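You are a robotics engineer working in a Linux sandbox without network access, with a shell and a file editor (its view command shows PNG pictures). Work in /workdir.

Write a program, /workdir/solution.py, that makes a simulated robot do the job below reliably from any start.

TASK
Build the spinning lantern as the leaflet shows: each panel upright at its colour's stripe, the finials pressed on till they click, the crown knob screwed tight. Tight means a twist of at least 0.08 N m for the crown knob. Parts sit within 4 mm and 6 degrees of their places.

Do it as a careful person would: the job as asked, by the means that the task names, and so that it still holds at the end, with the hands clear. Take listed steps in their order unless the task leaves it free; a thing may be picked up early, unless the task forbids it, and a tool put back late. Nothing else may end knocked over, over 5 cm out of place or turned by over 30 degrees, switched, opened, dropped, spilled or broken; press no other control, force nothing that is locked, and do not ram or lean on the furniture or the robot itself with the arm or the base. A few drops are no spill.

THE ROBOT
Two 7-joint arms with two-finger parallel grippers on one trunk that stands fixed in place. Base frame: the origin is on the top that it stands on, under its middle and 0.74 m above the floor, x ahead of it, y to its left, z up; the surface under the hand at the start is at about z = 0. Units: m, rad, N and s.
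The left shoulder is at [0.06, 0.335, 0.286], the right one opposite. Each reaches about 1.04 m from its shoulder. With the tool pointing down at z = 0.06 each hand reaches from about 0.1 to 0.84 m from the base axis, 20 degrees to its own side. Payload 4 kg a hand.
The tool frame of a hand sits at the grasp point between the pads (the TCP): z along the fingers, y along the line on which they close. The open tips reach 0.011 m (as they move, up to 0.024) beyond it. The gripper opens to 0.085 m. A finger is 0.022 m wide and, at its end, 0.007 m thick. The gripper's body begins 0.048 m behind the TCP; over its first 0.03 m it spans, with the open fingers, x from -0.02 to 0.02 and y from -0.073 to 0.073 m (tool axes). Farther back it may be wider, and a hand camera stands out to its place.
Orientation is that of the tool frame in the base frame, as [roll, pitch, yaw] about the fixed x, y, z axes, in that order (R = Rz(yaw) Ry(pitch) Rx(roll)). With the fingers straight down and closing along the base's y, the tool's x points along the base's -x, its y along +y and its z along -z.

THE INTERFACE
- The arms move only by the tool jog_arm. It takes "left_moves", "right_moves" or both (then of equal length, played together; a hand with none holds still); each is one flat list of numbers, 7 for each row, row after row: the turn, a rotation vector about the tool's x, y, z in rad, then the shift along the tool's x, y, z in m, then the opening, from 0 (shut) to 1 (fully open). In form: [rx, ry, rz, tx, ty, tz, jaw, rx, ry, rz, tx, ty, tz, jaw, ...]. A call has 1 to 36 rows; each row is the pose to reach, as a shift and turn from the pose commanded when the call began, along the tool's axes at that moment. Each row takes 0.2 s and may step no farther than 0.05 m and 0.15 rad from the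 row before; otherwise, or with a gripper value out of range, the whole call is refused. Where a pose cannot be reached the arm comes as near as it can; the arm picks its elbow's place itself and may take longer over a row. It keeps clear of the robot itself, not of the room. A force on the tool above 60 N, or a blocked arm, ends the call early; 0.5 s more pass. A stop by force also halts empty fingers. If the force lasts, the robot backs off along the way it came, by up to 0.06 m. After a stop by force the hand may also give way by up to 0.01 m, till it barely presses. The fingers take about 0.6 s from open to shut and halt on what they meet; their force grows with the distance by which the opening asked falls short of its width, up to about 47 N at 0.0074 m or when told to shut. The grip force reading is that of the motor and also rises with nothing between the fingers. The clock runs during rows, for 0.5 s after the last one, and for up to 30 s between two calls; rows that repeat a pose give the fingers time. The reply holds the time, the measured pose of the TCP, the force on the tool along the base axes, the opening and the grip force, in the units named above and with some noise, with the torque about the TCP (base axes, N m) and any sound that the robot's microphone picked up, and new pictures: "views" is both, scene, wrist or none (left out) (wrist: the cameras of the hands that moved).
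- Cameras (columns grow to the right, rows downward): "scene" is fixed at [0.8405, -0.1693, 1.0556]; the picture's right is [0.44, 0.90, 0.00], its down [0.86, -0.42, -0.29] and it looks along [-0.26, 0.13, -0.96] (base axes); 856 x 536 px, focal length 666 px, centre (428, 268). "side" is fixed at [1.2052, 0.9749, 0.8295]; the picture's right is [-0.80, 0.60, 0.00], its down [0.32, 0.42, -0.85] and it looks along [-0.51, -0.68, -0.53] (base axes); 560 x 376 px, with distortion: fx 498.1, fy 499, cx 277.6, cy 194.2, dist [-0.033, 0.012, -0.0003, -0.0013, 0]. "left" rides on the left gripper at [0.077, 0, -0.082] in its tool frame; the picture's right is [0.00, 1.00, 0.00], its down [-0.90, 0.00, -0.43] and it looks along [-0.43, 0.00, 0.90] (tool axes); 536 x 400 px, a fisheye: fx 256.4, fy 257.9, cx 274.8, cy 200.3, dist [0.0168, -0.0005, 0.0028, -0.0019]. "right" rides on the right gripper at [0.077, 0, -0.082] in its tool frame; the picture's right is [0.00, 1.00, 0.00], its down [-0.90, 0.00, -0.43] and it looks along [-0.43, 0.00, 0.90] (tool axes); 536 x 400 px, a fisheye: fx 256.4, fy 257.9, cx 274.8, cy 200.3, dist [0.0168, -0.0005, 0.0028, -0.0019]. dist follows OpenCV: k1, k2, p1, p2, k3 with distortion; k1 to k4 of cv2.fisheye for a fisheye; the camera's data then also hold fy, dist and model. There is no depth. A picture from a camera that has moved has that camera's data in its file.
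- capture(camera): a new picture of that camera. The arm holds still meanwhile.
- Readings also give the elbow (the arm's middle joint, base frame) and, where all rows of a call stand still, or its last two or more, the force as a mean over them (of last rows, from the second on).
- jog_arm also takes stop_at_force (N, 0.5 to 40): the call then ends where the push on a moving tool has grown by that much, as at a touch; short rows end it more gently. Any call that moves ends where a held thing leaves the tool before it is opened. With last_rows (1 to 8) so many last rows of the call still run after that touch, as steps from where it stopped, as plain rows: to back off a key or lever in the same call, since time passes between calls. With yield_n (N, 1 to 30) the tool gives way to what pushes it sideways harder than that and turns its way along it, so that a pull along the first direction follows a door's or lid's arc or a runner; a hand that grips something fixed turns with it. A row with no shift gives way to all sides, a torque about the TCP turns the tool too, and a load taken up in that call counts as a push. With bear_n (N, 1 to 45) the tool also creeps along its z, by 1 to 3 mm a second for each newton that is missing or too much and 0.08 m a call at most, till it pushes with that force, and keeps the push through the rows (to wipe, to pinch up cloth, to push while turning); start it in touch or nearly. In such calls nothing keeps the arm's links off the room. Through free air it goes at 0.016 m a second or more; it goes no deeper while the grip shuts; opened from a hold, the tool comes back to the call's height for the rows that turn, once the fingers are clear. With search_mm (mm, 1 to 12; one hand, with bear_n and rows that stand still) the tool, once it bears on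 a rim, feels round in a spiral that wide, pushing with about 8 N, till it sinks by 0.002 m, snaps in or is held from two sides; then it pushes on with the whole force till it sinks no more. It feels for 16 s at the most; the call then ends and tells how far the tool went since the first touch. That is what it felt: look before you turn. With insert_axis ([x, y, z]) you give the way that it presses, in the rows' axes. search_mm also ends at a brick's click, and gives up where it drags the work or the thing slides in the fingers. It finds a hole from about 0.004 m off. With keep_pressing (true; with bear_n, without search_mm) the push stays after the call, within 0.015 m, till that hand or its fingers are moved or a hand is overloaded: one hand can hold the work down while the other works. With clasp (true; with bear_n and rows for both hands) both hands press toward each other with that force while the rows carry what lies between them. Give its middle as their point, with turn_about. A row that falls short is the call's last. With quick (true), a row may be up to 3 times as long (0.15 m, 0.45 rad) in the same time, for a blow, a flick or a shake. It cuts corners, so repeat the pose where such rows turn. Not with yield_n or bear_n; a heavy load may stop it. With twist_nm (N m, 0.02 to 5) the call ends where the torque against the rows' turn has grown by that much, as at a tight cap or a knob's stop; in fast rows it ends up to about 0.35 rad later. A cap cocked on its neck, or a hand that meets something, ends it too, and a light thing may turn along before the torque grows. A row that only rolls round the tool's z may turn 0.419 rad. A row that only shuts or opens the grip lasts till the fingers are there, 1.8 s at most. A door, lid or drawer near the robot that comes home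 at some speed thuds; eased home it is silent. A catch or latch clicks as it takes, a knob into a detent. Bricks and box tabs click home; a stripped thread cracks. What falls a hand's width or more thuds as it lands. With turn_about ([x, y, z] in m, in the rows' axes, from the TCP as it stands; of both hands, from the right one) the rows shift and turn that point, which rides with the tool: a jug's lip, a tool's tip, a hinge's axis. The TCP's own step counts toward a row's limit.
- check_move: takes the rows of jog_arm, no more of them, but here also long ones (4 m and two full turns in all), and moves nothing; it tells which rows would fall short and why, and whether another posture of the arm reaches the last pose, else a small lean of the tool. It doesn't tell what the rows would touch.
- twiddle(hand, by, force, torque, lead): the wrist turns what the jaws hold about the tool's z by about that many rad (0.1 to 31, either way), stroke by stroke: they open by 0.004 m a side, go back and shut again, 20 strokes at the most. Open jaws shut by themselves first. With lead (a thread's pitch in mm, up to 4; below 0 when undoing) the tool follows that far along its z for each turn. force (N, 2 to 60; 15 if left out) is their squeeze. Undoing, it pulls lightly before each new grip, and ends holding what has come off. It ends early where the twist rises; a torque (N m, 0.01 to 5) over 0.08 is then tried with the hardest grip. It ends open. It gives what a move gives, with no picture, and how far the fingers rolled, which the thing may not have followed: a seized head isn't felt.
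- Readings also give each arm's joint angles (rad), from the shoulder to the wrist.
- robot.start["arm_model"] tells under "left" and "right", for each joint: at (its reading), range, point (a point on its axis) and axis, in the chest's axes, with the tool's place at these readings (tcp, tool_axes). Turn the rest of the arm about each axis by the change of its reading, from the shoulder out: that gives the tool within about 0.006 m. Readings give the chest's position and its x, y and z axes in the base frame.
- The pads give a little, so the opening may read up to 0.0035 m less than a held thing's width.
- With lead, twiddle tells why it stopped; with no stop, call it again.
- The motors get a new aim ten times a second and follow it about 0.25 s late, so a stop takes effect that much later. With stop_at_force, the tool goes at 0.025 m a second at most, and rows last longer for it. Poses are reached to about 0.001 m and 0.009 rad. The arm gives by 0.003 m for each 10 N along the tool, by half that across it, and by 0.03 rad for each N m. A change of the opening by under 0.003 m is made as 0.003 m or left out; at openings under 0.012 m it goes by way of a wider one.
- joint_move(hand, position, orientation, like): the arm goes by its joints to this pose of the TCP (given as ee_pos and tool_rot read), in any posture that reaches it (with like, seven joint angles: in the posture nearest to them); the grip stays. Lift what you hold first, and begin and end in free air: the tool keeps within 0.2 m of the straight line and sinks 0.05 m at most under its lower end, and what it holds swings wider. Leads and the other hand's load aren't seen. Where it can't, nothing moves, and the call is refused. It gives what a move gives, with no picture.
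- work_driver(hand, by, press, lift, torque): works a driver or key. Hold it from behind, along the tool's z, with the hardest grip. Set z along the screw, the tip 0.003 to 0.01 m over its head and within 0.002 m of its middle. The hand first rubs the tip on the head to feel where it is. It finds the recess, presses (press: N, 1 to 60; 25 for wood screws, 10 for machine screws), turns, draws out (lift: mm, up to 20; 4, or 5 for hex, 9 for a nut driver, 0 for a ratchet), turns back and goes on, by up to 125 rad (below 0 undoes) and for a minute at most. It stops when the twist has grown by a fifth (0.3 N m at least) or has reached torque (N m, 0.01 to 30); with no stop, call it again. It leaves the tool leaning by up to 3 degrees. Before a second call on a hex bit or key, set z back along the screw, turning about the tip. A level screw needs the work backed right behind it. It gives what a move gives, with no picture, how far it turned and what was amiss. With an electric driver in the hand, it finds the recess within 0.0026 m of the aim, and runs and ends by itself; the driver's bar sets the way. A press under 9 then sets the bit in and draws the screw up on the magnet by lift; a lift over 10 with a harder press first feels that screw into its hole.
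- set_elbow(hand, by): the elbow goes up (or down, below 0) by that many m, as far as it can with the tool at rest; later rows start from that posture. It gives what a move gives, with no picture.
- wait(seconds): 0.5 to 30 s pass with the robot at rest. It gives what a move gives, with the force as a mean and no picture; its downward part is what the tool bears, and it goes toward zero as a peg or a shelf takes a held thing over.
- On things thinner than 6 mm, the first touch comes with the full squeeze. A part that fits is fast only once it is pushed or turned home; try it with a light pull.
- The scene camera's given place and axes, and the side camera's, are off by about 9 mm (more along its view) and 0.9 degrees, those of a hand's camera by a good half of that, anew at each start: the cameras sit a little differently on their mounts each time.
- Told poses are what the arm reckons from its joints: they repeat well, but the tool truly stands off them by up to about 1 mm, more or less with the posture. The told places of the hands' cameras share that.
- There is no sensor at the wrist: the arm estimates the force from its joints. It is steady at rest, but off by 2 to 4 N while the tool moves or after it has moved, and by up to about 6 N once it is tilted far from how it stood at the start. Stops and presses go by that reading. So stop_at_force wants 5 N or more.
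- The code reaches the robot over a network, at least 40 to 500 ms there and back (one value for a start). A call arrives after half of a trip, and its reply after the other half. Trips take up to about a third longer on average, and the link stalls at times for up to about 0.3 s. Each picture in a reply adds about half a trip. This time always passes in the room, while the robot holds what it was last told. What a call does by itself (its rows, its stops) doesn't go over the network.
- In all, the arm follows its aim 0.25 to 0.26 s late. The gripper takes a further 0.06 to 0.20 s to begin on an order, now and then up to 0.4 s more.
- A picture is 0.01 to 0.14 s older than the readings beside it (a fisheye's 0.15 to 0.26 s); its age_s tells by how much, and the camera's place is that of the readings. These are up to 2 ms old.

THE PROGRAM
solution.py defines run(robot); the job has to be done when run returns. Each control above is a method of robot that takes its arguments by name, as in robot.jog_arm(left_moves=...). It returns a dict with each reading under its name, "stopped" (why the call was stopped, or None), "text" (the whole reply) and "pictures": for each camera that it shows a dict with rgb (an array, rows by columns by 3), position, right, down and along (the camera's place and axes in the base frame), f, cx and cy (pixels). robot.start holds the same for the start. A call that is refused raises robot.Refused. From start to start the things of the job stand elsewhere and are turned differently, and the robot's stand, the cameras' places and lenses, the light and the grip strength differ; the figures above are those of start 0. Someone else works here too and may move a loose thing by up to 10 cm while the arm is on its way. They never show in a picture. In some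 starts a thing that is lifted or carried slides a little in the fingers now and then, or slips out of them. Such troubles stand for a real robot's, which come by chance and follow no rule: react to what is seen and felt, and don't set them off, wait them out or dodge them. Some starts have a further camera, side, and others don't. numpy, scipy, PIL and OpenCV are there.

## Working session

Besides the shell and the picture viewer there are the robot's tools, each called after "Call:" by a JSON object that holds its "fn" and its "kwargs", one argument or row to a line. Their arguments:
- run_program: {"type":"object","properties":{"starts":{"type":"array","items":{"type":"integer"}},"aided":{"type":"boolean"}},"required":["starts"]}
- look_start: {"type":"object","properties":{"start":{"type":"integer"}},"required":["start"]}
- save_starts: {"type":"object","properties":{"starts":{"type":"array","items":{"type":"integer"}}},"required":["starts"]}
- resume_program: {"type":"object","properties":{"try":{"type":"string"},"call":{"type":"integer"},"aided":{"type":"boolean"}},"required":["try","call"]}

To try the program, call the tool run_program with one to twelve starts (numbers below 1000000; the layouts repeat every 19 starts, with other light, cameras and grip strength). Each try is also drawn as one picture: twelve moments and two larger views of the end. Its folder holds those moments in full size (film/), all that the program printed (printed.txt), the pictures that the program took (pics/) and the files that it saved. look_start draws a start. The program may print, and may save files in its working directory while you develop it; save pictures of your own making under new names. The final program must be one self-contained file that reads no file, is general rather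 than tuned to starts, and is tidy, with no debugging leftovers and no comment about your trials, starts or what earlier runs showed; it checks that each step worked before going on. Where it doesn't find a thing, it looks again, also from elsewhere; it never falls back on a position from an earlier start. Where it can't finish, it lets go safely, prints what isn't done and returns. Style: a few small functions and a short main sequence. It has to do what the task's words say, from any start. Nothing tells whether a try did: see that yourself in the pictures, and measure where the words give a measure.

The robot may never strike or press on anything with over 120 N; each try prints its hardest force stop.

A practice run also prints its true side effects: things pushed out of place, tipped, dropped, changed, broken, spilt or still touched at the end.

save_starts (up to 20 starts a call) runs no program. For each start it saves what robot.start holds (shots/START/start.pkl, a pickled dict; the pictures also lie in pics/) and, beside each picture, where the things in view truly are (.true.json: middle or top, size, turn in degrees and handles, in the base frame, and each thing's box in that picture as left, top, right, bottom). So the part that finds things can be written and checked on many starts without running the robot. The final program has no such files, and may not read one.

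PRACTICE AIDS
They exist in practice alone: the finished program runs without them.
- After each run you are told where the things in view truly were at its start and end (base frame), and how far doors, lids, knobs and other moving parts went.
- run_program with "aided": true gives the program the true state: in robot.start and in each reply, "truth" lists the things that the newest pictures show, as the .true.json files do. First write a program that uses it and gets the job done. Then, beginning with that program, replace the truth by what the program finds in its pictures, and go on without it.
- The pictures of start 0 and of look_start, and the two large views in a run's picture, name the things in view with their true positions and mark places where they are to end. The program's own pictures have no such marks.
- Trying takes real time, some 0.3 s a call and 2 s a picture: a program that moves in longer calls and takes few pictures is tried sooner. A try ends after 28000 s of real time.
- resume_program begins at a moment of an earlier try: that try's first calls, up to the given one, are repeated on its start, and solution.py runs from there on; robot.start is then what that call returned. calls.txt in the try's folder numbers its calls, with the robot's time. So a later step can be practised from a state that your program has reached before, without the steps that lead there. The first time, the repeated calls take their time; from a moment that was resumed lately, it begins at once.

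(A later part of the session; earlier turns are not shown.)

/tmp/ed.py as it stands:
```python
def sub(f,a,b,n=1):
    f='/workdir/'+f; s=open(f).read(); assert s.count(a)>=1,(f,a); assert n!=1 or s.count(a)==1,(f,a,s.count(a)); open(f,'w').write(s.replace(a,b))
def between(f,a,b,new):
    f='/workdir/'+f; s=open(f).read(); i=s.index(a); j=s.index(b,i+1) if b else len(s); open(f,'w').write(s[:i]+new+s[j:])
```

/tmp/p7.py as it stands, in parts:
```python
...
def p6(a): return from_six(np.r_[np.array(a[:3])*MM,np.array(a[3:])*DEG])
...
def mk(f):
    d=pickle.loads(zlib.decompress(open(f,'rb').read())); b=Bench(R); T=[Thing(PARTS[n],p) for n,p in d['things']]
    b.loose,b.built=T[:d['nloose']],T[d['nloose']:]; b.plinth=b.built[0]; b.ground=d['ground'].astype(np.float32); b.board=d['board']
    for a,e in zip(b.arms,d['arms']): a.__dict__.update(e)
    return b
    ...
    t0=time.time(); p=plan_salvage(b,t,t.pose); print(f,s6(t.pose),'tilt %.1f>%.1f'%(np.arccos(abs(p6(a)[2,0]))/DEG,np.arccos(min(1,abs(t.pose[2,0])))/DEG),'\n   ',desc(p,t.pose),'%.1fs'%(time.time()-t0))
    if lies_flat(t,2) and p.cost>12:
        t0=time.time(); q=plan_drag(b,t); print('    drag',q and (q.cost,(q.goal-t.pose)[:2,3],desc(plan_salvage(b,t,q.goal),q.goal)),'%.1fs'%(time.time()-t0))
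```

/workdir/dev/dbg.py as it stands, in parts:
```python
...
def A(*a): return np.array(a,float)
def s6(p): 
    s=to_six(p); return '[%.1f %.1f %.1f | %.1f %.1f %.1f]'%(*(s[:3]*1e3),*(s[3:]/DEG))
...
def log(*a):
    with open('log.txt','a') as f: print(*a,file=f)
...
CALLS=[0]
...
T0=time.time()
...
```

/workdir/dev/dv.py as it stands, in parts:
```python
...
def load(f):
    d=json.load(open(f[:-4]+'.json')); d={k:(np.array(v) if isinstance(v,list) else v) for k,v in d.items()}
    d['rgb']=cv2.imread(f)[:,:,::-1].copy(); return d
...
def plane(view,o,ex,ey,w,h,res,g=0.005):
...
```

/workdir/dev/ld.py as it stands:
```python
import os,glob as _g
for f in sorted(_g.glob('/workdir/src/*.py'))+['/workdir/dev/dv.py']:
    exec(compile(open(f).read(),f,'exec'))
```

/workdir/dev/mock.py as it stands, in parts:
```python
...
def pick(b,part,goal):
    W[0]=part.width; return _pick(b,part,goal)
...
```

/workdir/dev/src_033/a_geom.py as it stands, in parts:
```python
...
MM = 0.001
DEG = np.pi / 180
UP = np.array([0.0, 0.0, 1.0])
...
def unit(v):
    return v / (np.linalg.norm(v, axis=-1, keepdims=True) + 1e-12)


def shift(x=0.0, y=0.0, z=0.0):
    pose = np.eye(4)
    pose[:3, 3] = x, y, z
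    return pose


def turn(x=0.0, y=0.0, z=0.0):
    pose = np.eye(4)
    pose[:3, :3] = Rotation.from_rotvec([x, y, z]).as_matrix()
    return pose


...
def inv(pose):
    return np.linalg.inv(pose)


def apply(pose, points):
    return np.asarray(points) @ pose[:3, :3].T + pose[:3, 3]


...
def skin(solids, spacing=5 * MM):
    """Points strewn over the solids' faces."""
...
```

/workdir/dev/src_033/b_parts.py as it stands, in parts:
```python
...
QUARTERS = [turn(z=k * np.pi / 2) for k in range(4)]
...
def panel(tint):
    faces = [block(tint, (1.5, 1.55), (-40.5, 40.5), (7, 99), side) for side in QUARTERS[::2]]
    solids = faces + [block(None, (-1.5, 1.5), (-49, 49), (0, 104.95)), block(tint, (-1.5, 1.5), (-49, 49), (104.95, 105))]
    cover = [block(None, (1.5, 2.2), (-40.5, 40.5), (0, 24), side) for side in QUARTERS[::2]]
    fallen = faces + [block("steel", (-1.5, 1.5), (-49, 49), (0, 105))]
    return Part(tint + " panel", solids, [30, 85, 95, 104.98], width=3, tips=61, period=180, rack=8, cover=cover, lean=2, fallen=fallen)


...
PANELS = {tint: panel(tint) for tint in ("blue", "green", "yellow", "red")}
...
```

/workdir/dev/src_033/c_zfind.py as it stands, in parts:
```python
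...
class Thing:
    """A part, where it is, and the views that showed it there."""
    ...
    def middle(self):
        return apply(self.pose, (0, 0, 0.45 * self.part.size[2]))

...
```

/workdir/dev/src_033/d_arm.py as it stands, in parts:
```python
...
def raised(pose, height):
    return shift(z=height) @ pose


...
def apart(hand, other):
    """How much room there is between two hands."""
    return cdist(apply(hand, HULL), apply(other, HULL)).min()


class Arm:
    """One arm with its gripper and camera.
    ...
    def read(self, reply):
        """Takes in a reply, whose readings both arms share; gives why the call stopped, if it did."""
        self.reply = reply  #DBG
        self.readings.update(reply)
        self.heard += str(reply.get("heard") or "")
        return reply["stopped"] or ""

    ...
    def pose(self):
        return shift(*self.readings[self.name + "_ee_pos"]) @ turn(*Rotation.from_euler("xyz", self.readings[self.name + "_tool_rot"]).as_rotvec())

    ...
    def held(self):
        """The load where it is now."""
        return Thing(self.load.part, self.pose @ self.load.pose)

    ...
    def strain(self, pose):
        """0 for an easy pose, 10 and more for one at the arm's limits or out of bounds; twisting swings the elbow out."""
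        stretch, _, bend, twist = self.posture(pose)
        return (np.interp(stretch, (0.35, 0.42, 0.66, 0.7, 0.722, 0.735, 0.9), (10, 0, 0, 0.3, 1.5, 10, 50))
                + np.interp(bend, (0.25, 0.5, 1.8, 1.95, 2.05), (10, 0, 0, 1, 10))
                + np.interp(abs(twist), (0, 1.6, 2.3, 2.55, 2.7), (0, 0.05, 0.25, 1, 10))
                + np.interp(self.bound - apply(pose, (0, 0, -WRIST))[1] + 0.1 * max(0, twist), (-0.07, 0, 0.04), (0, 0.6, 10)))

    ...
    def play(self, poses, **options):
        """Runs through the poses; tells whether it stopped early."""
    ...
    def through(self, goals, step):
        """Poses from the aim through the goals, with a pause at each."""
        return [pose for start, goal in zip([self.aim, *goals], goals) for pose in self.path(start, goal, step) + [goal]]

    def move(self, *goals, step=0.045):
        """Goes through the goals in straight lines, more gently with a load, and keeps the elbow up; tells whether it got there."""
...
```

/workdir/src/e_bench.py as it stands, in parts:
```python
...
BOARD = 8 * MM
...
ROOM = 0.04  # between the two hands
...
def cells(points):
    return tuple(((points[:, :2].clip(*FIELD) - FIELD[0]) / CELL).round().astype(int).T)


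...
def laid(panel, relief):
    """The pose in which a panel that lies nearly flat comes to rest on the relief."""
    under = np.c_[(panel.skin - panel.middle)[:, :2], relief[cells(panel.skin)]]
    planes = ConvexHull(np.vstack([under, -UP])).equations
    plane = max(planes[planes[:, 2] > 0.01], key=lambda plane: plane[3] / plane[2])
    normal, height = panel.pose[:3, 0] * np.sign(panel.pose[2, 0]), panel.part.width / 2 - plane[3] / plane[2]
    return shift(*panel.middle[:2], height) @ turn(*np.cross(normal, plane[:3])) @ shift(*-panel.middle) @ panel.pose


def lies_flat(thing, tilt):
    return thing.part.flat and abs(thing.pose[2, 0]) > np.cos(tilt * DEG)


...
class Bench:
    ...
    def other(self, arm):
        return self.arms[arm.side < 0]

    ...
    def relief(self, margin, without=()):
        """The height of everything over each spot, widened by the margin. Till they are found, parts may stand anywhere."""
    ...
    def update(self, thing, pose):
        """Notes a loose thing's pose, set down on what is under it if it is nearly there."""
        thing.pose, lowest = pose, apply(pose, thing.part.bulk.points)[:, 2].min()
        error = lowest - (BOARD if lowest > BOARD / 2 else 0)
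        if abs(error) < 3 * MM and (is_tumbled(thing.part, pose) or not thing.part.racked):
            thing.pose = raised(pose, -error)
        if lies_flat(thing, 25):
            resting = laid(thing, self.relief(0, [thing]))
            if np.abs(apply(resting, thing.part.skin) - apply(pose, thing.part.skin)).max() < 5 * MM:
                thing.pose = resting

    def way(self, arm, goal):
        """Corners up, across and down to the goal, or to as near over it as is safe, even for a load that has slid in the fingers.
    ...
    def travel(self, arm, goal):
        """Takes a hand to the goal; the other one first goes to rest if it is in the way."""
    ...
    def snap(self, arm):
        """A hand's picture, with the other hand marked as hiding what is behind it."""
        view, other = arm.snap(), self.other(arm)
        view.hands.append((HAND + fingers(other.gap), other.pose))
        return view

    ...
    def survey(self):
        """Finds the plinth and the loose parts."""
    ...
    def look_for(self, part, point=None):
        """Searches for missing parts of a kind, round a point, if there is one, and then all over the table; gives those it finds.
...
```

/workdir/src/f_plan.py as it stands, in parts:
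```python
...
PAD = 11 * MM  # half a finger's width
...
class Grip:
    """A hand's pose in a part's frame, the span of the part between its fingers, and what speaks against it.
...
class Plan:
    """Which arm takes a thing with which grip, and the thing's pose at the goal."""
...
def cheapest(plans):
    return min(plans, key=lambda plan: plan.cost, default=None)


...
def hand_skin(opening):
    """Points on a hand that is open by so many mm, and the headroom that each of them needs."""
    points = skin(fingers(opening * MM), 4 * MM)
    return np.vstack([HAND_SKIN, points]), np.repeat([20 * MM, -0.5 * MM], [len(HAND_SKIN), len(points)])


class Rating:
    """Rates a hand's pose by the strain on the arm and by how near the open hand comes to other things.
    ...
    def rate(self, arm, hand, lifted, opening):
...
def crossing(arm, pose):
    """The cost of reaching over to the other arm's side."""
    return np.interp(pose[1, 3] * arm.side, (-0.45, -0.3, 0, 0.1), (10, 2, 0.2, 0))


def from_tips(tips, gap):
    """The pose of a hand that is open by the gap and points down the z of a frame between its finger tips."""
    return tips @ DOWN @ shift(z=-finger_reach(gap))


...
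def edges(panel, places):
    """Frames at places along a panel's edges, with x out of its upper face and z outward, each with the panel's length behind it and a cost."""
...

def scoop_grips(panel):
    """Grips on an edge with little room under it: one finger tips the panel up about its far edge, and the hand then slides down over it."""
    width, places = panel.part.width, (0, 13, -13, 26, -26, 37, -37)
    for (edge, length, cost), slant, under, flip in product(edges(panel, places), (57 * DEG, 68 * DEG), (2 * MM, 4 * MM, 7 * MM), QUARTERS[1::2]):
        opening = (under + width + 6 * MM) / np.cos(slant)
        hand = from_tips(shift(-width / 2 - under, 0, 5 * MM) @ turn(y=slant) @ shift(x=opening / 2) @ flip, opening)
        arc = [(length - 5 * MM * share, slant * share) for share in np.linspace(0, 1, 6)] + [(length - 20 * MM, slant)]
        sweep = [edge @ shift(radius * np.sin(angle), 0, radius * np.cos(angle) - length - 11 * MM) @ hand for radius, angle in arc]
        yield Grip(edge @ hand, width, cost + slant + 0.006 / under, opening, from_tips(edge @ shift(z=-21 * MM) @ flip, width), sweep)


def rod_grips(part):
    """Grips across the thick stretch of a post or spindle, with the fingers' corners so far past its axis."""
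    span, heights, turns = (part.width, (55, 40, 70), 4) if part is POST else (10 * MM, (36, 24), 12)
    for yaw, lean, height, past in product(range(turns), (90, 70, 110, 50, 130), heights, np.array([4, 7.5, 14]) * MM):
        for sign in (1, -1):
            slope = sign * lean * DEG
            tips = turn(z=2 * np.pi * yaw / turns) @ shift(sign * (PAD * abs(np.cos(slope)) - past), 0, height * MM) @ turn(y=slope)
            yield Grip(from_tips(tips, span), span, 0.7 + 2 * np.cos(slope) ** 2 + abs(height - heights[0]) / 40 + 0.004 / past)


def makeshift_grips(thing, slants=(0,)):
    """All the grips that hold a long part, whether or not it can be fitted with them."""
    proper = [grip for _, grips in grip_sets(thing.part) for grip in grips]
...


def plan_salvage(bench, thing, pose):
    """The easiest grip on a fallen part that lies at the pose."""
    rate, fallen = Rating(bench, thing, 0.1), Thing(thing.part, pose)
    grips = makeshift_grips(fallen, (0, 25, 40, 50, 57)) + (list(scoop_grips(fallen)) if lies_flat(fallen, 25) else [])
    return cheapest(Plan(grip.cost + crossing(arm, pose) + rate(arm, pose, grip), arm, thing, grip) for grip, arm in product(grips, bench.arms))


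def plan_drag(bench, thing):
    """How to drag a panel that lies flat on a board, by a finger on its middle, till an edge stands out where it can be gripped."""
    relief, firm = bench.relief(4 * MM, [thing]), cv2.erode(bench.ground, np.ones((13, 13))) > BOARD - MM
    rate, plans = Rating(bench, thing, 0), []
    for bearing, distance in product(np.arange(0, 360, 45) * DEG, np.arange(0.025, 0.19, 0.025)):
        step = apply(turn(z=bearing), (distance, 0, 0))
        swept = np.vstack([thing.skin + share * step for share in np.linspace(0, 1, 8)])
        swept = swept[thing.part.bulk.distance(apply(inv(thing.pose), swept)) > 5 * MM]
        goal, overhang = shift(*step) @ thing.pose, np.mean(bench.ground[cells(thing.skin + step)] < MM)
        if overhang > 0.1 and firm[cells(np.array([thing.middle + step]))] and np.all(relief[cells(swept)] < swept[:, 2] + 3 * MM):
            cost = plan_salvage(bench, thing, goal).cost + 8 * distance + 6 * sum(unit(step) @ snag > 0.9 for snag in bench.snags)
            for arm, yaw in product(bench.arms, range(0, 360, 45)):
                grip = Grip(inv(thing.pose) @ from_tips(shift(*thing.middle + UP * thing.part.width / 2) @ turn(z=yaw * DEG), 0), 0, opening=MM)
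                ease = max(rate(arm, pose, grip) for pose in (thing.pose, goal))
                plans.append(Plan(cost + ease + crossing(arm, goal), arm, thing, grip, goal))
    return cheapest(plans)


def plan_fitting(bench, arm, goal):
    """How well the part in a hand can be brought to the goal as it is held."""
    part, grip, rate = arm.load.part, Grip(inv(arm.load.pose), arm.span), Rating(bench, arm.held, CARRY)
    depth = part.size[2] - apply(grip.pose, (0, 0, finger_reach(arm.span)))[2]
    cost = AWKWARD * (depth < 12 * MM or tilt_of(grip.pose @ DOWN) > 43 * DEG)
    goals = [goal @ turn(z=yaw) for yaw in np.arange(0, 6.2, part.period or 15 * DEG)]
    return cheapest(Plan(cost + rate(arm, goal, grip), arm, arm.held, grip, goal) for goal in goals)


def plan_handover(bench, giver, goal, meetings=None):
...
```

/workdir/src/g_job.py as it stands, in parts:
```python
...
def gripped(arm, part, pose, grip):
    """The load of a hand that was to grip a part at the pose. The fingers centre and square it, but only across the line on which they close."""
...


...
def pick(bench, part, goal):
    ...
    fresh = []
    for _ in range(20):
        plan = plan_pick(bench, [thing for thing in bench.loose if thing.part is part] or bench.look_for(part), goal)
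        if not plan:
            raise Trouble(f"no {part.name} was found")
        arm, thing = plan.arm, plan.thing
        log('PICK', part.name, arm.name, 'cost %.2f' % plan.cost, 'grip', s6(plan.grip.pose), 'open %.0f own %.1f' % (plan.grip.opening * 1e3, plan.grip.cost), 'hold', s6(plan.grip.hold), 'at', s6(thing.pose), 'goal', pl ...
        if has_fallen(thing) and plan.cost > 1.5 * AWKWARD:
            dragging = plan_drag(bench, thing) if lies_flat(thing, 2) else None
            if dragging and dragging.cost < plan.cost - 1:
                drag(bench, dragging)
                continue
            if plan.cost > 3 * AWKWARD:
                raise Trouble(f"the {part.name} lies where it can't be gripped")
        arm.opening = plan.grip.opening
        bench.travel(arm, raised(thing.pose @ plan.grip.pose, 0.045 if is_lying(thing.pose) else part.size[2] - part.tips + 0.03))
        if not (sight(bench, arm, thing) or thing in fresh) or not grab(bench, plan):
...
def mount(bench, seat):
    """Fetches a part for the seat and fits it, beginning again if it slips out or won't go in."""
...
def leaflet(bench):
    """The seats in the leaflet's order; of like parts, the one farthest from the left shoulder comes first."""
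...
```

```bash
cd /workdir && cat > /tmp/p8.py <<'EOF'
__name__='x'; exec(open('/tmp/p7.py').read())
for f,c,a in [('033_start105/state10','green',(560.0,-47.5,11.5,-49.5,69.1,65.6)),('033_start105/state10','green',(589.2,-51.6,11.1,-66.8,-56.9,-77.5)),('033_start105/state10','green',(606,-55,13.3,-72.0,-74.5,-64.9)),('031_start83/state11','yellow',(592.3,-28.0,6.4,105.1,-27.9,106.7))]:
    b=mk('runs/'+f+'.pkz'); P=PANELS[c]; b.loose=[t for t in b.loose if t.part is not P]; t=Thing(P,p6(a)); b.loose.append(t)
    C=A(*[(0,y,z) for y in(-49,49) for z in (0,105)])*MM
    print('board',s6(b.board)); print('corners',(apply(t.pose,C)*1e3).round(1).tolist()); L=laid(t,b.relief(0,[t])); print('laid   ',(apply(L,C)*1e3).round(1).tolist())
    b.update(t,t.pose); rate=Rating(b,t,.1); o=[]
    for g in scoop_grips(t):
        for arm in b.arms:
            h=t.pose@g.pose; body,hr=hand_skin(round(g.opening/MM)); p=apply(h,body); 
            o.append((rate(arm,t.pose,g)+g.cost,arm.name,round(g.cost,1),round(arm.strain(h),1),[round(float(np.max(r[cells(p)]-p[:,2]+hr))*1e3,1) for r,_ in rate.reliefs],(apply(h,(0,0,.024))*1e3).round(),round(p[:,2].min()*1e3,1)))
    for x in sorted(o,key=lambda x:(x[4][1]+x[3]))[:4]: print('   ',x)
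EOF
OMP_NUM_THREADS=1 python3 /tmp/p8.py
```

```text
board [564.5 -224.4 0.0 | 0.00 0.00 -0.14]
corners [[607.5, -59.2, 8.0], [633.5, 40.6, 27.6], [512.5, -35.8, 15.0], [538.6, 64.0, 34.5]]
laid    [[607.4, -59.6, 9.5], [633.5, 39.5, 32.5], [512.6, -34.8, 9.8], [538.7, 64.3, 32.8]]
    (np.float64(7.647311348959305), 'right', 4.9, np.float64(1.5), [-11.5, -11.5, -11.2, -3.5, -3.5], array([612.,  -8.,  22.]), np.float64(11.0))
    (np.float64(7.807716321046609), 'right', 4.9, np.float64(1.6), [-10.9, -10.9, -10.9, -2.9, -2.9], array([612.,  -8.,  22.]), np.float64(10.4))
    (np.float64(6.0265090274709525), 'right', 3.4, np.float64(1.3), [-9.8, -9.8, -9.8, -3.8, -1.8], array([609.,  -7.,  20.]), np.float64(9.3))
    (np.float64(11.770352001738498), 'right', 5.0, np.float64(5.5), [-13.9, -13.9, -13.9, -13.9, -13.9], array([615.,   5.,  24.]), np.float64(13.4))
board [564.5 -224.4 0.0 | 0.00 0.00 -0.14]
corners [[540.5, -46.1, 13.1], [552.8, 56.4, 32.2], [637.9, -57.1, 9.1], [650.1, 45.4, 28.3]]
laid    [[541.5, -31.8, 29.6], [551.8, 40.1, 105.4], [638.7, -43.9, 27.9], [649.0, 28.0, 103.7]]
    (np.float64(6.816415981842806), 'left', 5.1, np.float64(0.0), [-4.0, -4.0, -4.0, 37.3, 49.7], array([552., -22.,  20.]), np.float64(11.5))
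    (np.float64(5.316524169034027), 'left', 3.6, np.float64(0.0), [-3.1, -1.9, -1.9, 38.8, 47.2], array([555., -22.,  18.]), np.float64(9.4))
    (np.float64(6.276162632674582), 'left', 5.3, np.float64(0.0), [-1.9, -1.9, -1.9, -1.9, -1.9], array([551., -32.,  18.]), np.float64(9.5))
    (np.float64(6.736590989409303), 'left', 5.1, np.float64(0.0), [-1.2, -1.2, -1.2, -1.2, 49.1], array([546., -32.,  18.]), np.float64(8.7))
board [564.5 -224.4 0.0 | 0.00 0.00 -0.14]
corners [[557.0, -56.8, 13.4], [553.3, 47.6, 2.7], [655.0, -53.2, 13.2], [651.2, 51.1, 2.6]]
laid    [[556.8, -52.1, 13.9], [553.5, 42.0, 60.3], [654.8, -48.6, 13.9], [651.4, 45.5, 60.3]]
    (np.float64(24.584063550977675), 'right', 5.6, np.float64(0.0), [-0.5, -0.5, -0.5, -0.5, -0.5], array([606., -46.,  13.]), np.float64(8.0))
    (np.float64(24.714063039656196), 'right', 5.7, np.float64(0.0), [-0.5, -0.5, -0.5, -0.5, -0.5], array([593., -47.,  13.]), np.float64(8.0))
    (np.float64(24.844088943226257), 'right', 5.8, np.float64(0.0), [-0.5, -0.5, -0.5, -0.5, -0.5], array([580., -47.,  13.]), np.float64(8.0))
    (np.float64(24.9541302704472), 'right', 6.0, np.float64(0.0), [-0.5, -0.5, -0.5, -0.5, -0.5], array([569., -47.,  13.]), np.float64(8.0))
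board [558.3 -273.5 0.0 | 0.00 0.00 -0.19]
corners [[619.9, 12.3, 2.6], [706.6, -46.7, 6.7], [564.7, -68.3, 10.2], [651.4, -127.3, 14.4]]
laid    [[619.9, 12.3, 1.5], [706.7, -46.6, 6.8], [564.7, -68.4, 8.7], [651.4, -127.3, 14.0]]
    (np.float64(24.349265652158795), 'right', 5.3, np.float64(0.0), [-0.6, -0.6, -0.6, -0.6, -0.6], array([ 644., -111.,   14.]), np.float64(8.1))
    (np.float64(24.239706570030833), 'right', 5.1, np.float64(0.6), [-0.1, -0.1, -0.1, -0.1, -0.1], array([ 634., -105.,   14.]), np.float64(7.6))
    (np.float64(24.630250381404082), 'right', 4.6, np.float64(1.3), [-0.1, -0.1, -0.1, -0.1, -0.1], array([ 651., -112.,   14.]), np.float64(7.6))
    (np.float64(25.93788876616072), 'left', 5.0, np.float64(0.8), [0.6, 0.6, 0.6, 0.6, 0.6], array([624., -98.,  13.]), np.float64(6.9))
```

```bash
cd /workdir && cat > /tmp/e4.py <<'EOF'
exec(open('/tmp/ed.py').read())
sub('src/e_bench.py','''    """The pose in which a panel that lies nearly flat comes to rest on the relief."""
    under = np.c_[(panel.skin - panel.middle)[:, :2], relief[cells(panel.skin)]]
''','''    """The pose in which a panel that lies nearly flat comes to rest on the relief, leaving out what towers beside it."""
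    heights = relief[cells(panel.skin)]
    under = np.c_[(panel.skin - panel.middle)[:, :2], heights * (heights < panel.skin[:, 2] + 10 * MM)]
''')
sub('src/e_bench.py','.max() < 5 * MM:\n                thing.pose = resting','.max() < 8 * MM:\n                thing.pose = resting')
between('src/f_plan.py','def scoop_grips(panel):','def rod_grips(','''def scoop_grips(panel):
    """Grips on an edge with little room under it: one finger tips the panel up about its far edge, and the hand then slides down over it."""
    width, places = panel.part.width, (0, 13, -13, 26, -26, 37, -37)
    ways = list(product((57 * DEG, 68 * DEG), (0, 30 * DEG, -30 * DEG), (2 * MM, 4 * MM, 7 * MM), QUARTERS[1::2]))
    for (edge, length, cost), (slant, skew, under, flip) in product(edges(panel, places), ways):
        opening = (under + width + 6 * MM) / np.cos(slant)
        lip = shift(-width / 2 - under, 0, 5 * MM + PAD * abs(np.sin(skew))) @ turn(x=skew) @ turn(y=slant)
        hand = from_tips(lip @ shift(x=opening / 2) @ flip, opening)
        hold = from_tips(edge @ shift(z=-20 * MM) @ turn(x=skew * np.cos(slant)) @ flip, width)
        arc = [(length - 5 * MM * share, slant * share) for share in np.linspace(0, 1, 6)] + [(length - 20 * MM, slant)]
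        sweep = [edge @ shift(radius * np.sin(angle), 0, radius * np.cos(angle) - length - 11 * MM) @ hand for radius, angle in arc]
        yield Grip(edge @ hand, width, cost + slant + 3 * abs(skew) + 0.006 / under, opening, hold, sweep)


''')
between('src/f_plan.py','def plan_salvage(','def plan_fitting(','''def plan_salvage(bench, thing, pose):
    """The easiest grip on a fallen part that lies at the pose."""
    rate, fallen, plans = Rating(bench, thing, 0.1), Thing(thing.part, pose), []
    grips = makeshift_grips(fallen, (0, 25, 40, 50, 57)) + (list(scoop_grips(fallen)) if lies_flat(fallen, 25) else [])
    for grip, arm in product(sorted(grips, key=lambda grip: grip.cost), bench.arms):
        if not plans or grip.cost < plans[0].cost:
            plans = [cheapest(plans + [Plan(grip.cost + crossing(arm, pose) + rate(arm, pose, grip), arm, thing, grip)])]
    return plans[0]


def plan_drag(bench, thing):
    """How to drag a panel by a finger that presses it flat on a board, till an edge stands out where it can be gripped."""
    relief, firm = bench.relief(4 * MM, [thing]), cv2.erode(bench.ground, np.ones((13, 13))) > BOARD - MM
    spots = apply(thing.pose, [(0, y * MM, z * MM) for y in range(-42, 43, 6) for z in range(7, 99, 6)])
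    spots = spots[firm[cells(spots)] & (spots[:, 2] > thing.middle[2] - MM)]
    if not len(spots):
        return None
    spot = spots[np.linalg.norm(spots - thing.middle, axis=1).argmin()] + UP * thing.part.width / 2
    level, rate, plans = Thing(thing.part, laid(thing, np.full_like(relief, BOARD))), Rating(bench, thing, 0), []
    for bearing, distance in product(np.arange(0, 360, 45) * DEG, np.arange(0.025, 0.19, 0.025)):
        step = apply(turn(z=bearing), (distance, 0, 0))
        swept = np.vstack([level.skin + share * step for share in np.linspace(0, 1, 8)])
        swept = swept[thing.part.bulk.distance(apply(inv(level.pose), swept)) > 5 * MM]
        goal, overhang = shift(*step) @ level.pose, np.mean(bench.ground[cells(level.skin + step)] < MM)
        if overhang > 0.1 and firm[cells(np.array([level.middle, spot]) + step)].all() and np.all(relief[cells(swept)] < swept[:, 2] + 3 * MM):
            cost = plan_salvage(bench, thing, goal).cost + 8 * distance + 6 * sum(unit(step) @ snag > 0.9 for snag in bench.snags)
            for arm, yaw in product(bench.arms, range(0, 360, 45)):
                grip = Grip(inv(thing.pose) @ from_tips(shift(*spot) @ turn(z=yaw * DEG), 0), 0, opening=MM)
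                ease = max(rate(arm, pose, grip) for pose in (thing.pose, shift(*step) @ thing.pose))
                plans.append(Plan(cost + ease + crossing(arm, goal), arm, thing, grip, goal))
    return cheapest(plans)


''')
sub('src/g_job.py','if lies_flat(thing, 2) else None','if lies_flat(thing, 10) else None')
sub('src/e_bench.py','heights * (heights < panel.skin[:, 2] + 10 * MM)','heights * (heights < panel.skin[:, 2] + 12 * MM)')
EOF
python3 /tmp/e4.py; sed -i 's/if lies_flat(t,2) and p.cost>12/if lies_flat(t,10) and p.cost>12/' /tmp/p7.py; OMP_NUM_THREADS=1 python3 /tmp/p7.py
```

```text
033_start105/state10 [560.0 -47.2 9.6 | -50.23 65.35 63.01] tilt 11.5>12.6 
    right cost 4.4 own 2.7 SCOOP open 43 lean 25 tips [606.  -6.  19.] 0.8s
033_start105/state10 [574.2 -49.2 12.2 | -69.45 -54.78 -79.20] tilt 11.4>10.8 
    left cost 5.4 own 3.8 SCOOP open 35 lean 21 tips [540. -28.  17.] 1.0s
033_start105/state10 [589.2 -51.2 9.5 | -64.22 -56.82 -80.28] tilt 10.8>12.8 
    right cost 6.1 own 4.3 SCOOP open 43 lean 30 tips [638.   5.  21.] 1.1s
033_start105/state10 [606.0 -55.0 12.2 | -71.96 -74.60 -64.97] tilt 5.8>5.8 
    left cost 21.7 own 0.0 wedge open 15 lean 96 tips [625.   7.   6.] 1.0s
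    drag (np.float64(8.33978420489243), array([ 0.053, -0.053]), 'left cost 7.7 own 2.9 SCOOP open 24 lean 33 tips [692.  -7.  11.]') 4.4s
031_start83/state11 [592.3 -28.0 5.1 | 104.47 -27.94 107.40] tilt 5.0>5.1 
    right cost 7.3 own 6.1 SCOOP open 29 lean 18 tips [ 661. -111.   14.] 0.8s
031_start83/state11 [560.0 -130.0 9.5 | 0.00 90.00 0.00] tilt 0.0>0.0 
    right cost 21.9 own 2.1 wedge open 54 lean 33 tips [ 612. -144.   -4.] 0.9s
    drag (np.float64(5.82130048884334), array([0.018, 0.018]), 'right cost 5.6 own 3.5 SCOOP open 35 lean 22 tips [643. -75.  10.]') 6.2s
031_start83/state11 [640.4 -150.0 15.6 | -0.00 97.68 -0.00] tilt 1.0>7.7 
    right cost 5.0 own 4.1 SCOOP open 35 lean 14 tips [ 652. -150.   14.] 0.4s
```

```bash
cd /workdir && cat > /tmp/e5.py <<'EOF'
exec(open('/tmp/ed.py').read())
between('src/e_bench.py','    planes = ConvexHull(np.vstack([under, -UP]))','def lies_flat(','''    planes, normal = ConvexHull(np.vstack([under, -UP])).equations, panel.pose[:3, 0] * np.sign(panel.pose[2, 0])
    rests = [(-plane[3] / plane[2], plane[:3]) for plane in planes if plane[2] > 0.01]
    lowest = min(height for height, _ in rests)
    height, up = max((rest for rest in rests if rest[0] < lowest + MM), key=lambda rest: rest[1] @ normal)
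    return shift(*panel.middle[:2], height + panel.part.width / 2) @ turn(*np.cross(normal, up)) @ shift(*-panel.middle) @ panel.pose


''')
EOF
python3 /tmp/e5.py; OMP_NUM_THREADS=1 python3 /tmp/p7.py; cat > dev/x_drop2.py <<'EOF'
# harness: builds up to the posts, then lets each panel fall on its way (twice), to practise picking it up again
_take=Arm.take
SHOOT=[False]
def take(self,part,span):
    if SHOOT[0] and part.flat: self.snap()
    return _take(self,part,span)
Arm.take=take
def drop(bench,plan,rng,src):
    arm=plan.arm; part=arm.load.part
    end=raised(plan.goal,.13)@inv(arm.load.pose)
    if src is not None:
        start=raised(src,.03); p=start[:3,3]
        bench.travel(arm,shift(*(p-arm.held.pose[:3,3]))@arm.aim)
    poses=arm.through(bench.way(arm,end),.02); k=max(1,int(len(poses)*rng.uniform(.1,.85)))
    if min(apart(q,bench.other(arm).aim) for q in poses[:k])<ROOM: bench.travel(bench.other(arm),bench.other(arm).rest)
    for i in range(0,k,30): arm.play(poses[i:min(k,i+30)])
    log('DROP',part.name,s6(arm.held.pose)); arm.load=None; arm.grip(.03); arm.move(raised(arm.aim,.03))
    bench.look_for(part,arm.pose[:3,3])
def build(bench):
    bench.survey(); bench.seats=leaflet(bench); rng=np.random.default_rng(int(abs(bench.plinth.pose[0,3])*1e7))
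    for seat in bench.seats[:9]: mount(bench,seat)
    for i in range(9,13):
        seat=bench.seats[i]; part=seat.part; goal=bench.plinth.pose@seat.pose; log('STEP',i,part.name,'call',CALLS[0],'wall %.0f'%(time.time()-T0))
        try:
            SHOOT[0]=False; plan=pick(bench,part,goal); src=plan.thing.pose
            drop(bench,plan,rng,None); SHOOT[0]=True
            plan=pick(bench,part,goal); log('SALVAGED',part.name)
            if time.time()-T0<3600:
                drop(bench,plan,rng,shift(src[0,3],bench.board[1,3]+.05,.03))
            else:
                global_pick=globals()['pick']
                def once(*a): globals()['pick']=global_pick; return plan
                globals()['pick']=once
            mount(bench,seat); log('MOUNTED',part.name)
        except (Trouble,Slip) as t:
            log('FAILED',part.name,repr(t)); print('failed',part.name)
            for a in bench.arms:
                if a.load: a.load=None; a.grip(.04)
        if time.time()-T0>4500: break
EOF
cat dev/mock.py | head -60
```

```text
033_start105/state10 [560.0 -47.5 11.8 | -50.40 68.56 64.39] tilt 11.5>10.8 
    right cost 5.1 own 2.7 SCOOP open 43 lean 27 tips [606.  -5.  18.] 1.0s
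033_start105/state10 [574.2 -49.2 12.2 | -69.45 -54.78 -79.20] tilt 11.4>10.8 
    left cost 5.4 own 3.8 SCOOP open 35 lean 21 tips [540. -28.  17.] 0.9s
033_start105/state10 [589.2 -51.7 11.7 | -67.22 -56.90 -77.04] tilt 10.8>10.5 
    left cost 5.3 own 3.8 SCOOP open 35 lean 22 tips [554. -32.  16.] 0.9s
033_start105/state10 [606.0 -55.0 12.2 | -71.96 -74.60 -64.97] tilt 5.8>5.8 
    left cost 21.7 own 0.0 wedge open 15 lean 96 tips [625.   7.   6.] 1.0s
    drag (np.float64(8.33978420489243), array([ 0.053, -0.053]), 'left cost 7.7 own 2.9 SCOOP open 24 lean 33 tips [692.  -7.  11.]') 4.7s
031_start83/state11 [592.3 -28.0 5.1 | 104.49 -27.91 107.36] tilt 5.0>5.1 
    right cost 7.3 own 6.1 SCOOP open 29 lean 18 tips [ 661. -111.   14.] 0.9s
031_start83/state11 [560.0 -130.0 9.5 | 0.00 90.00 0.00] tilt 0.0>0.0 
    right cost 21.9 own 2.1 wedge open 54 lean 33 tips [ 612. -144.   -4.] 0.9s
    drag (np.float64(5.82130048884334), array([0.018, 0.018]), 'right cost 5.6 own 3.5 SCOOP open 35 lean 22 tips [643. -75.  10.]') 6.7s
031_start83/state11 [640.0 -150.0 9.5 | 0.00 90.00 0.00] tilt 1.0>0.0 
    right cost 5.2 own 3.6 SCOOP open 35 lean 22 tips [ 718. -188.   10.] 0.6s
# kinematic mock for catching Python errors and timing the planners: mock.py rundir step [nsteps]
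import os,sys,pickle,time
os.makedirs('/tmp/mock',exist_ok=True); os.system('rm -f /tmp/mock/*')
exec(open('/workdir/dev/ld.py').read())
d=rundir(sys.argv[1]); step=int(sys.argv[2]); n=int(sys.argv[3]) if len(sys.argv)>3 else 99
os.chdir('/tmp/mock'); exec(open('/workdir/dev/dbg.py').read())
class Mock:
    class Refused(Exception): pass
    def __init__(s):
        s.start=pickle.load(open('/workdir/shots/0/start.pkl','rb')); s.r={k:v for k,v in s.start.items()}; s.r['stopped']=None; s.r['text']=''; s.t=0
    def arm(s,h): return next(a for a in B.arms if a.name==h)
    def put(s,h,p):
        s.r[h+'_ee_pos']=p[:3,3].copy(); s.r[h+'_tool_rot']=Rotation.from_matrix(p[:3,:3]).as_euler('xyz')
    def jog_arm(s,**k):
        h='left' if 'left_moves' in k else 'right'; rows=np.array(k[h+'_moves']).reshape(-1,7); a=s.arm(h)
        assert len(rows)<=36
        P=[np.eye(4)]+[from_six(r[[3,4,5,0,1,2]]) for r in rows]
        for p,q in zip(P,P[1:]):
            e=to_six(inv(p)@q); assert np.linalg.norm(e[:3])<=.0501 and np.linalg.norm(e[3:])<=.1501,e
        p=a.aim@P[-1]; s.r['stopped']=None; s.r['heard']=None
        if 'stop_at_force' in k and a.load: p=raised(p,.007); s.r['stopped']='touch'
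        if k.get('stop_at_force',0)>10: s.r['heard']='snap'; p=a.aim; s.r['stopped']='touch'
        s.put(h,p); s.r['time']+=.2*len(rows)+.7
        w=W[0]; op=rows[-1,6]*WIDEST
        s.r[h+'_finger_gap']=max(op,w); s.r[h+'_gripper_force']=30 if op<w else 0
        return dict(s.r)
    def capture(s,camera): return dict(pictures=s.r['pictures'],stopped=None,text='')
    def twiddle(s,hand,**k):
        s.put(hand,raised(s.arm(hand).aim,-.0057)); return dict(s.r,stopped='torque',**{'fingers rolled':30})
    def set_elbow(s,**k): return dict(s.r,stopped=None)
W=[0]
R=Mock(); B=Bench(Counted(R)); st0=pickle.loads(zlib.decompress(open(d+'/state%02d.pkz'%step,'rb').read()))
for a in st0['arms']: a['bound']=a.get('bound',-0.5)
restore(B,st0)
for a in B.arms: R.put(a.name,a.aim); a.readings.update(R.r)
_fit=fit
def fit(views,solids,start,*a,**k):
    f=_fit(views,solids,start,*a,**k); return Fit(start,.9,200)
_pick=pick
def pick(b,part,goal):
    W[0]=part.width; return _pick(b,part,goal)
_pw=plan_watch
def plan_watch(w,hands,t,load):
    t0=time.process_time(); p=_pw(w,hands,t,load); print('   cpu %.2f'%(time.process_time()-t0),end=''); print('   watch',w.name,(p[:3,3]*1e3).round(),'strain %.2f room %.0f along %.2f'%(w.strain(p),1e3*min(apart(p,h) for h in hands),abs(unit(p[:2,3]-t[:2])@hands[-1][:2,1])),'wrist y %.2f'%apply(p,(0,0,-WRIST))[1]); return p
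def keep(H,v): v.n=0
def note_fit(*a): pass
for seat in [s for s in B.seats if s.thing is None][:n]:
    t0=time.process_time(); t1=R.r['time']; mount(B,seat); print(seat.part.name,'cpu %.1f sim %.0f'%(time.process_time()-t0,R.r['time']-t1))
B.park()
```

```bash
cd /workdir && ls && wc -l src/* && cat dev/build.sh && cat dev/x_drop2.py
```

```text
__pycache__
dev
pics
runs
shots
solution.py
src
start0
  134 src/a_geom.py
   70 src/b_parts.py
  174 src/c_vision.py
  213 src/c_zfind.py
  171 src/d_arm.py
  283 src/e_bench.py
  284 src/f_plan.py
  525 src/g_job.py
 1854 total
#!/bin/bash
# usage: build.sh [extra files appended] ; build.sh final
cd /workdir
if [ "$1" = final ]; then cat src/*.py | grep -v '#DBG$' > solution.py; else cat src/*.py "$@" > solution.py; fi
python3 -m py_compile solution.py && wc -l solution.py
# harness: builds up to the posts, then lets each panel fall on its way (twice), to practise picking it up again
_take=Arm.take
SHOOT=[False]
def take(self,part,span):
    if SHOOT[0] and part.flat: self.snap()
    return _take(self,part,span)
Arm.take=take
def drop(bench,plan,rng,src):
    arm=plan.arm; part=arm.load.part
    end=raised(plan.goal,.13)@inv(arm.load.pose)
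    if src is not None:
        start=raised(src,.03); p=start[:3,3]
        bench.travel(arm,shift(*(p-arm.held.pose[:3,3]))@arm.aim)
    poses=arm.through(bench.way(arm,end),.02); k=max(1,int(len(poses)*rng.uniform(.1,.85)))
    if min(apart(q,bench.other(arm).aim) for q in poses[:k])<ROOM: bench.travel(bench.other(arm),bench.other(arm).rest)
    for i in range(0,k,30): arm.play(poses[i:min(k,i+30)])
    log('DROP',part.name,s6(arm.held.pose)); arm.load=None; arm.grip(.03); arm.move(raised(arm.aim,.03))
    bench.look_for(part,arm.pose[:3,3])
def build(bench):
    bench.survey(); bench.seats=leaflet(bench); rng=np.random.default_rng(int(abs(bench.plinth.pose[0,3])*1e7))
    for seat in bench.seats[:9]: mount(bench,seat)
    for i in range(9,13):
        seat=bench.seats[i]; part=seat.part; goal=bench.plinth.pose@seat.pose; log('STEP',i,part.name,'call',CALLS[0],'wall %.0f'%(time.time()-T0))
        try:
            SHOOT[0]=False; plan=pick(bench,part,goal); src=plan.thing.pose
            drop(bench,plan,rng,None); SHOOT[0]=True
            plan=pick(bench,part,goal); log('SALVAGED',part.name)
            if time.time()-T0<3600:
                drop(bench,plan,rng,shift(src[0,3],bench.board[1,3]+.05,.03))
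            else:
                global_pick=globals()['pick']
                def once(*a): globals()['pick']=global_pick; return plan
                globals()['pick']=once
            mount(bench,seat); log('MOUNTED',part.name)
        except (Trouble,Slip) as t:
            log('FAILED',part.name,repr(t)); print('failed',part.name)
            for a in bench.arms:
                if a.load: a.load=None; a.grip(.04)
        if time.time()-T0>4500: break
12:10 added review (refit loose parts in look_for), watcher squint/facing, x prior .4 for racked, hold lost -> regrip. Test: resume 026_start69 367 (finial against knob), 026_start72 319 (panel swung 53 deg)
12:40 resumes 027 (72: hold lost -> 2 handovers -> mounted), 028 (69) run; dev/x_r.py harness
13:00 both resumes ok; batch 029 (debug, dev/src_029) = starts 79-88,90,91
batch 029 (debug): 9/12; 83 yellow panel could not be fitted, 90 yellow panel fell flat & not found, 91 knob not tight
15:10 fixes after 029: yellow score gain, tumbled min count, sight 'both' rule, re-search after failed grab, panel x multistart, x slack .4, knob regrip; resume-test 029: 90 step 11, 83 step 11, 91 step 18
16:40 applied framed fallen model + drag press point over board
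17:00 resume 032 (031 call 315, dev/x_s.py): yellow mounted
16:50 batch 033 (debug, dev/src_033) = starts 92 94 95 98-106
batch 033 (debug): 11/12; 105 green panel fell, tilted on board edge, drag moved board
```

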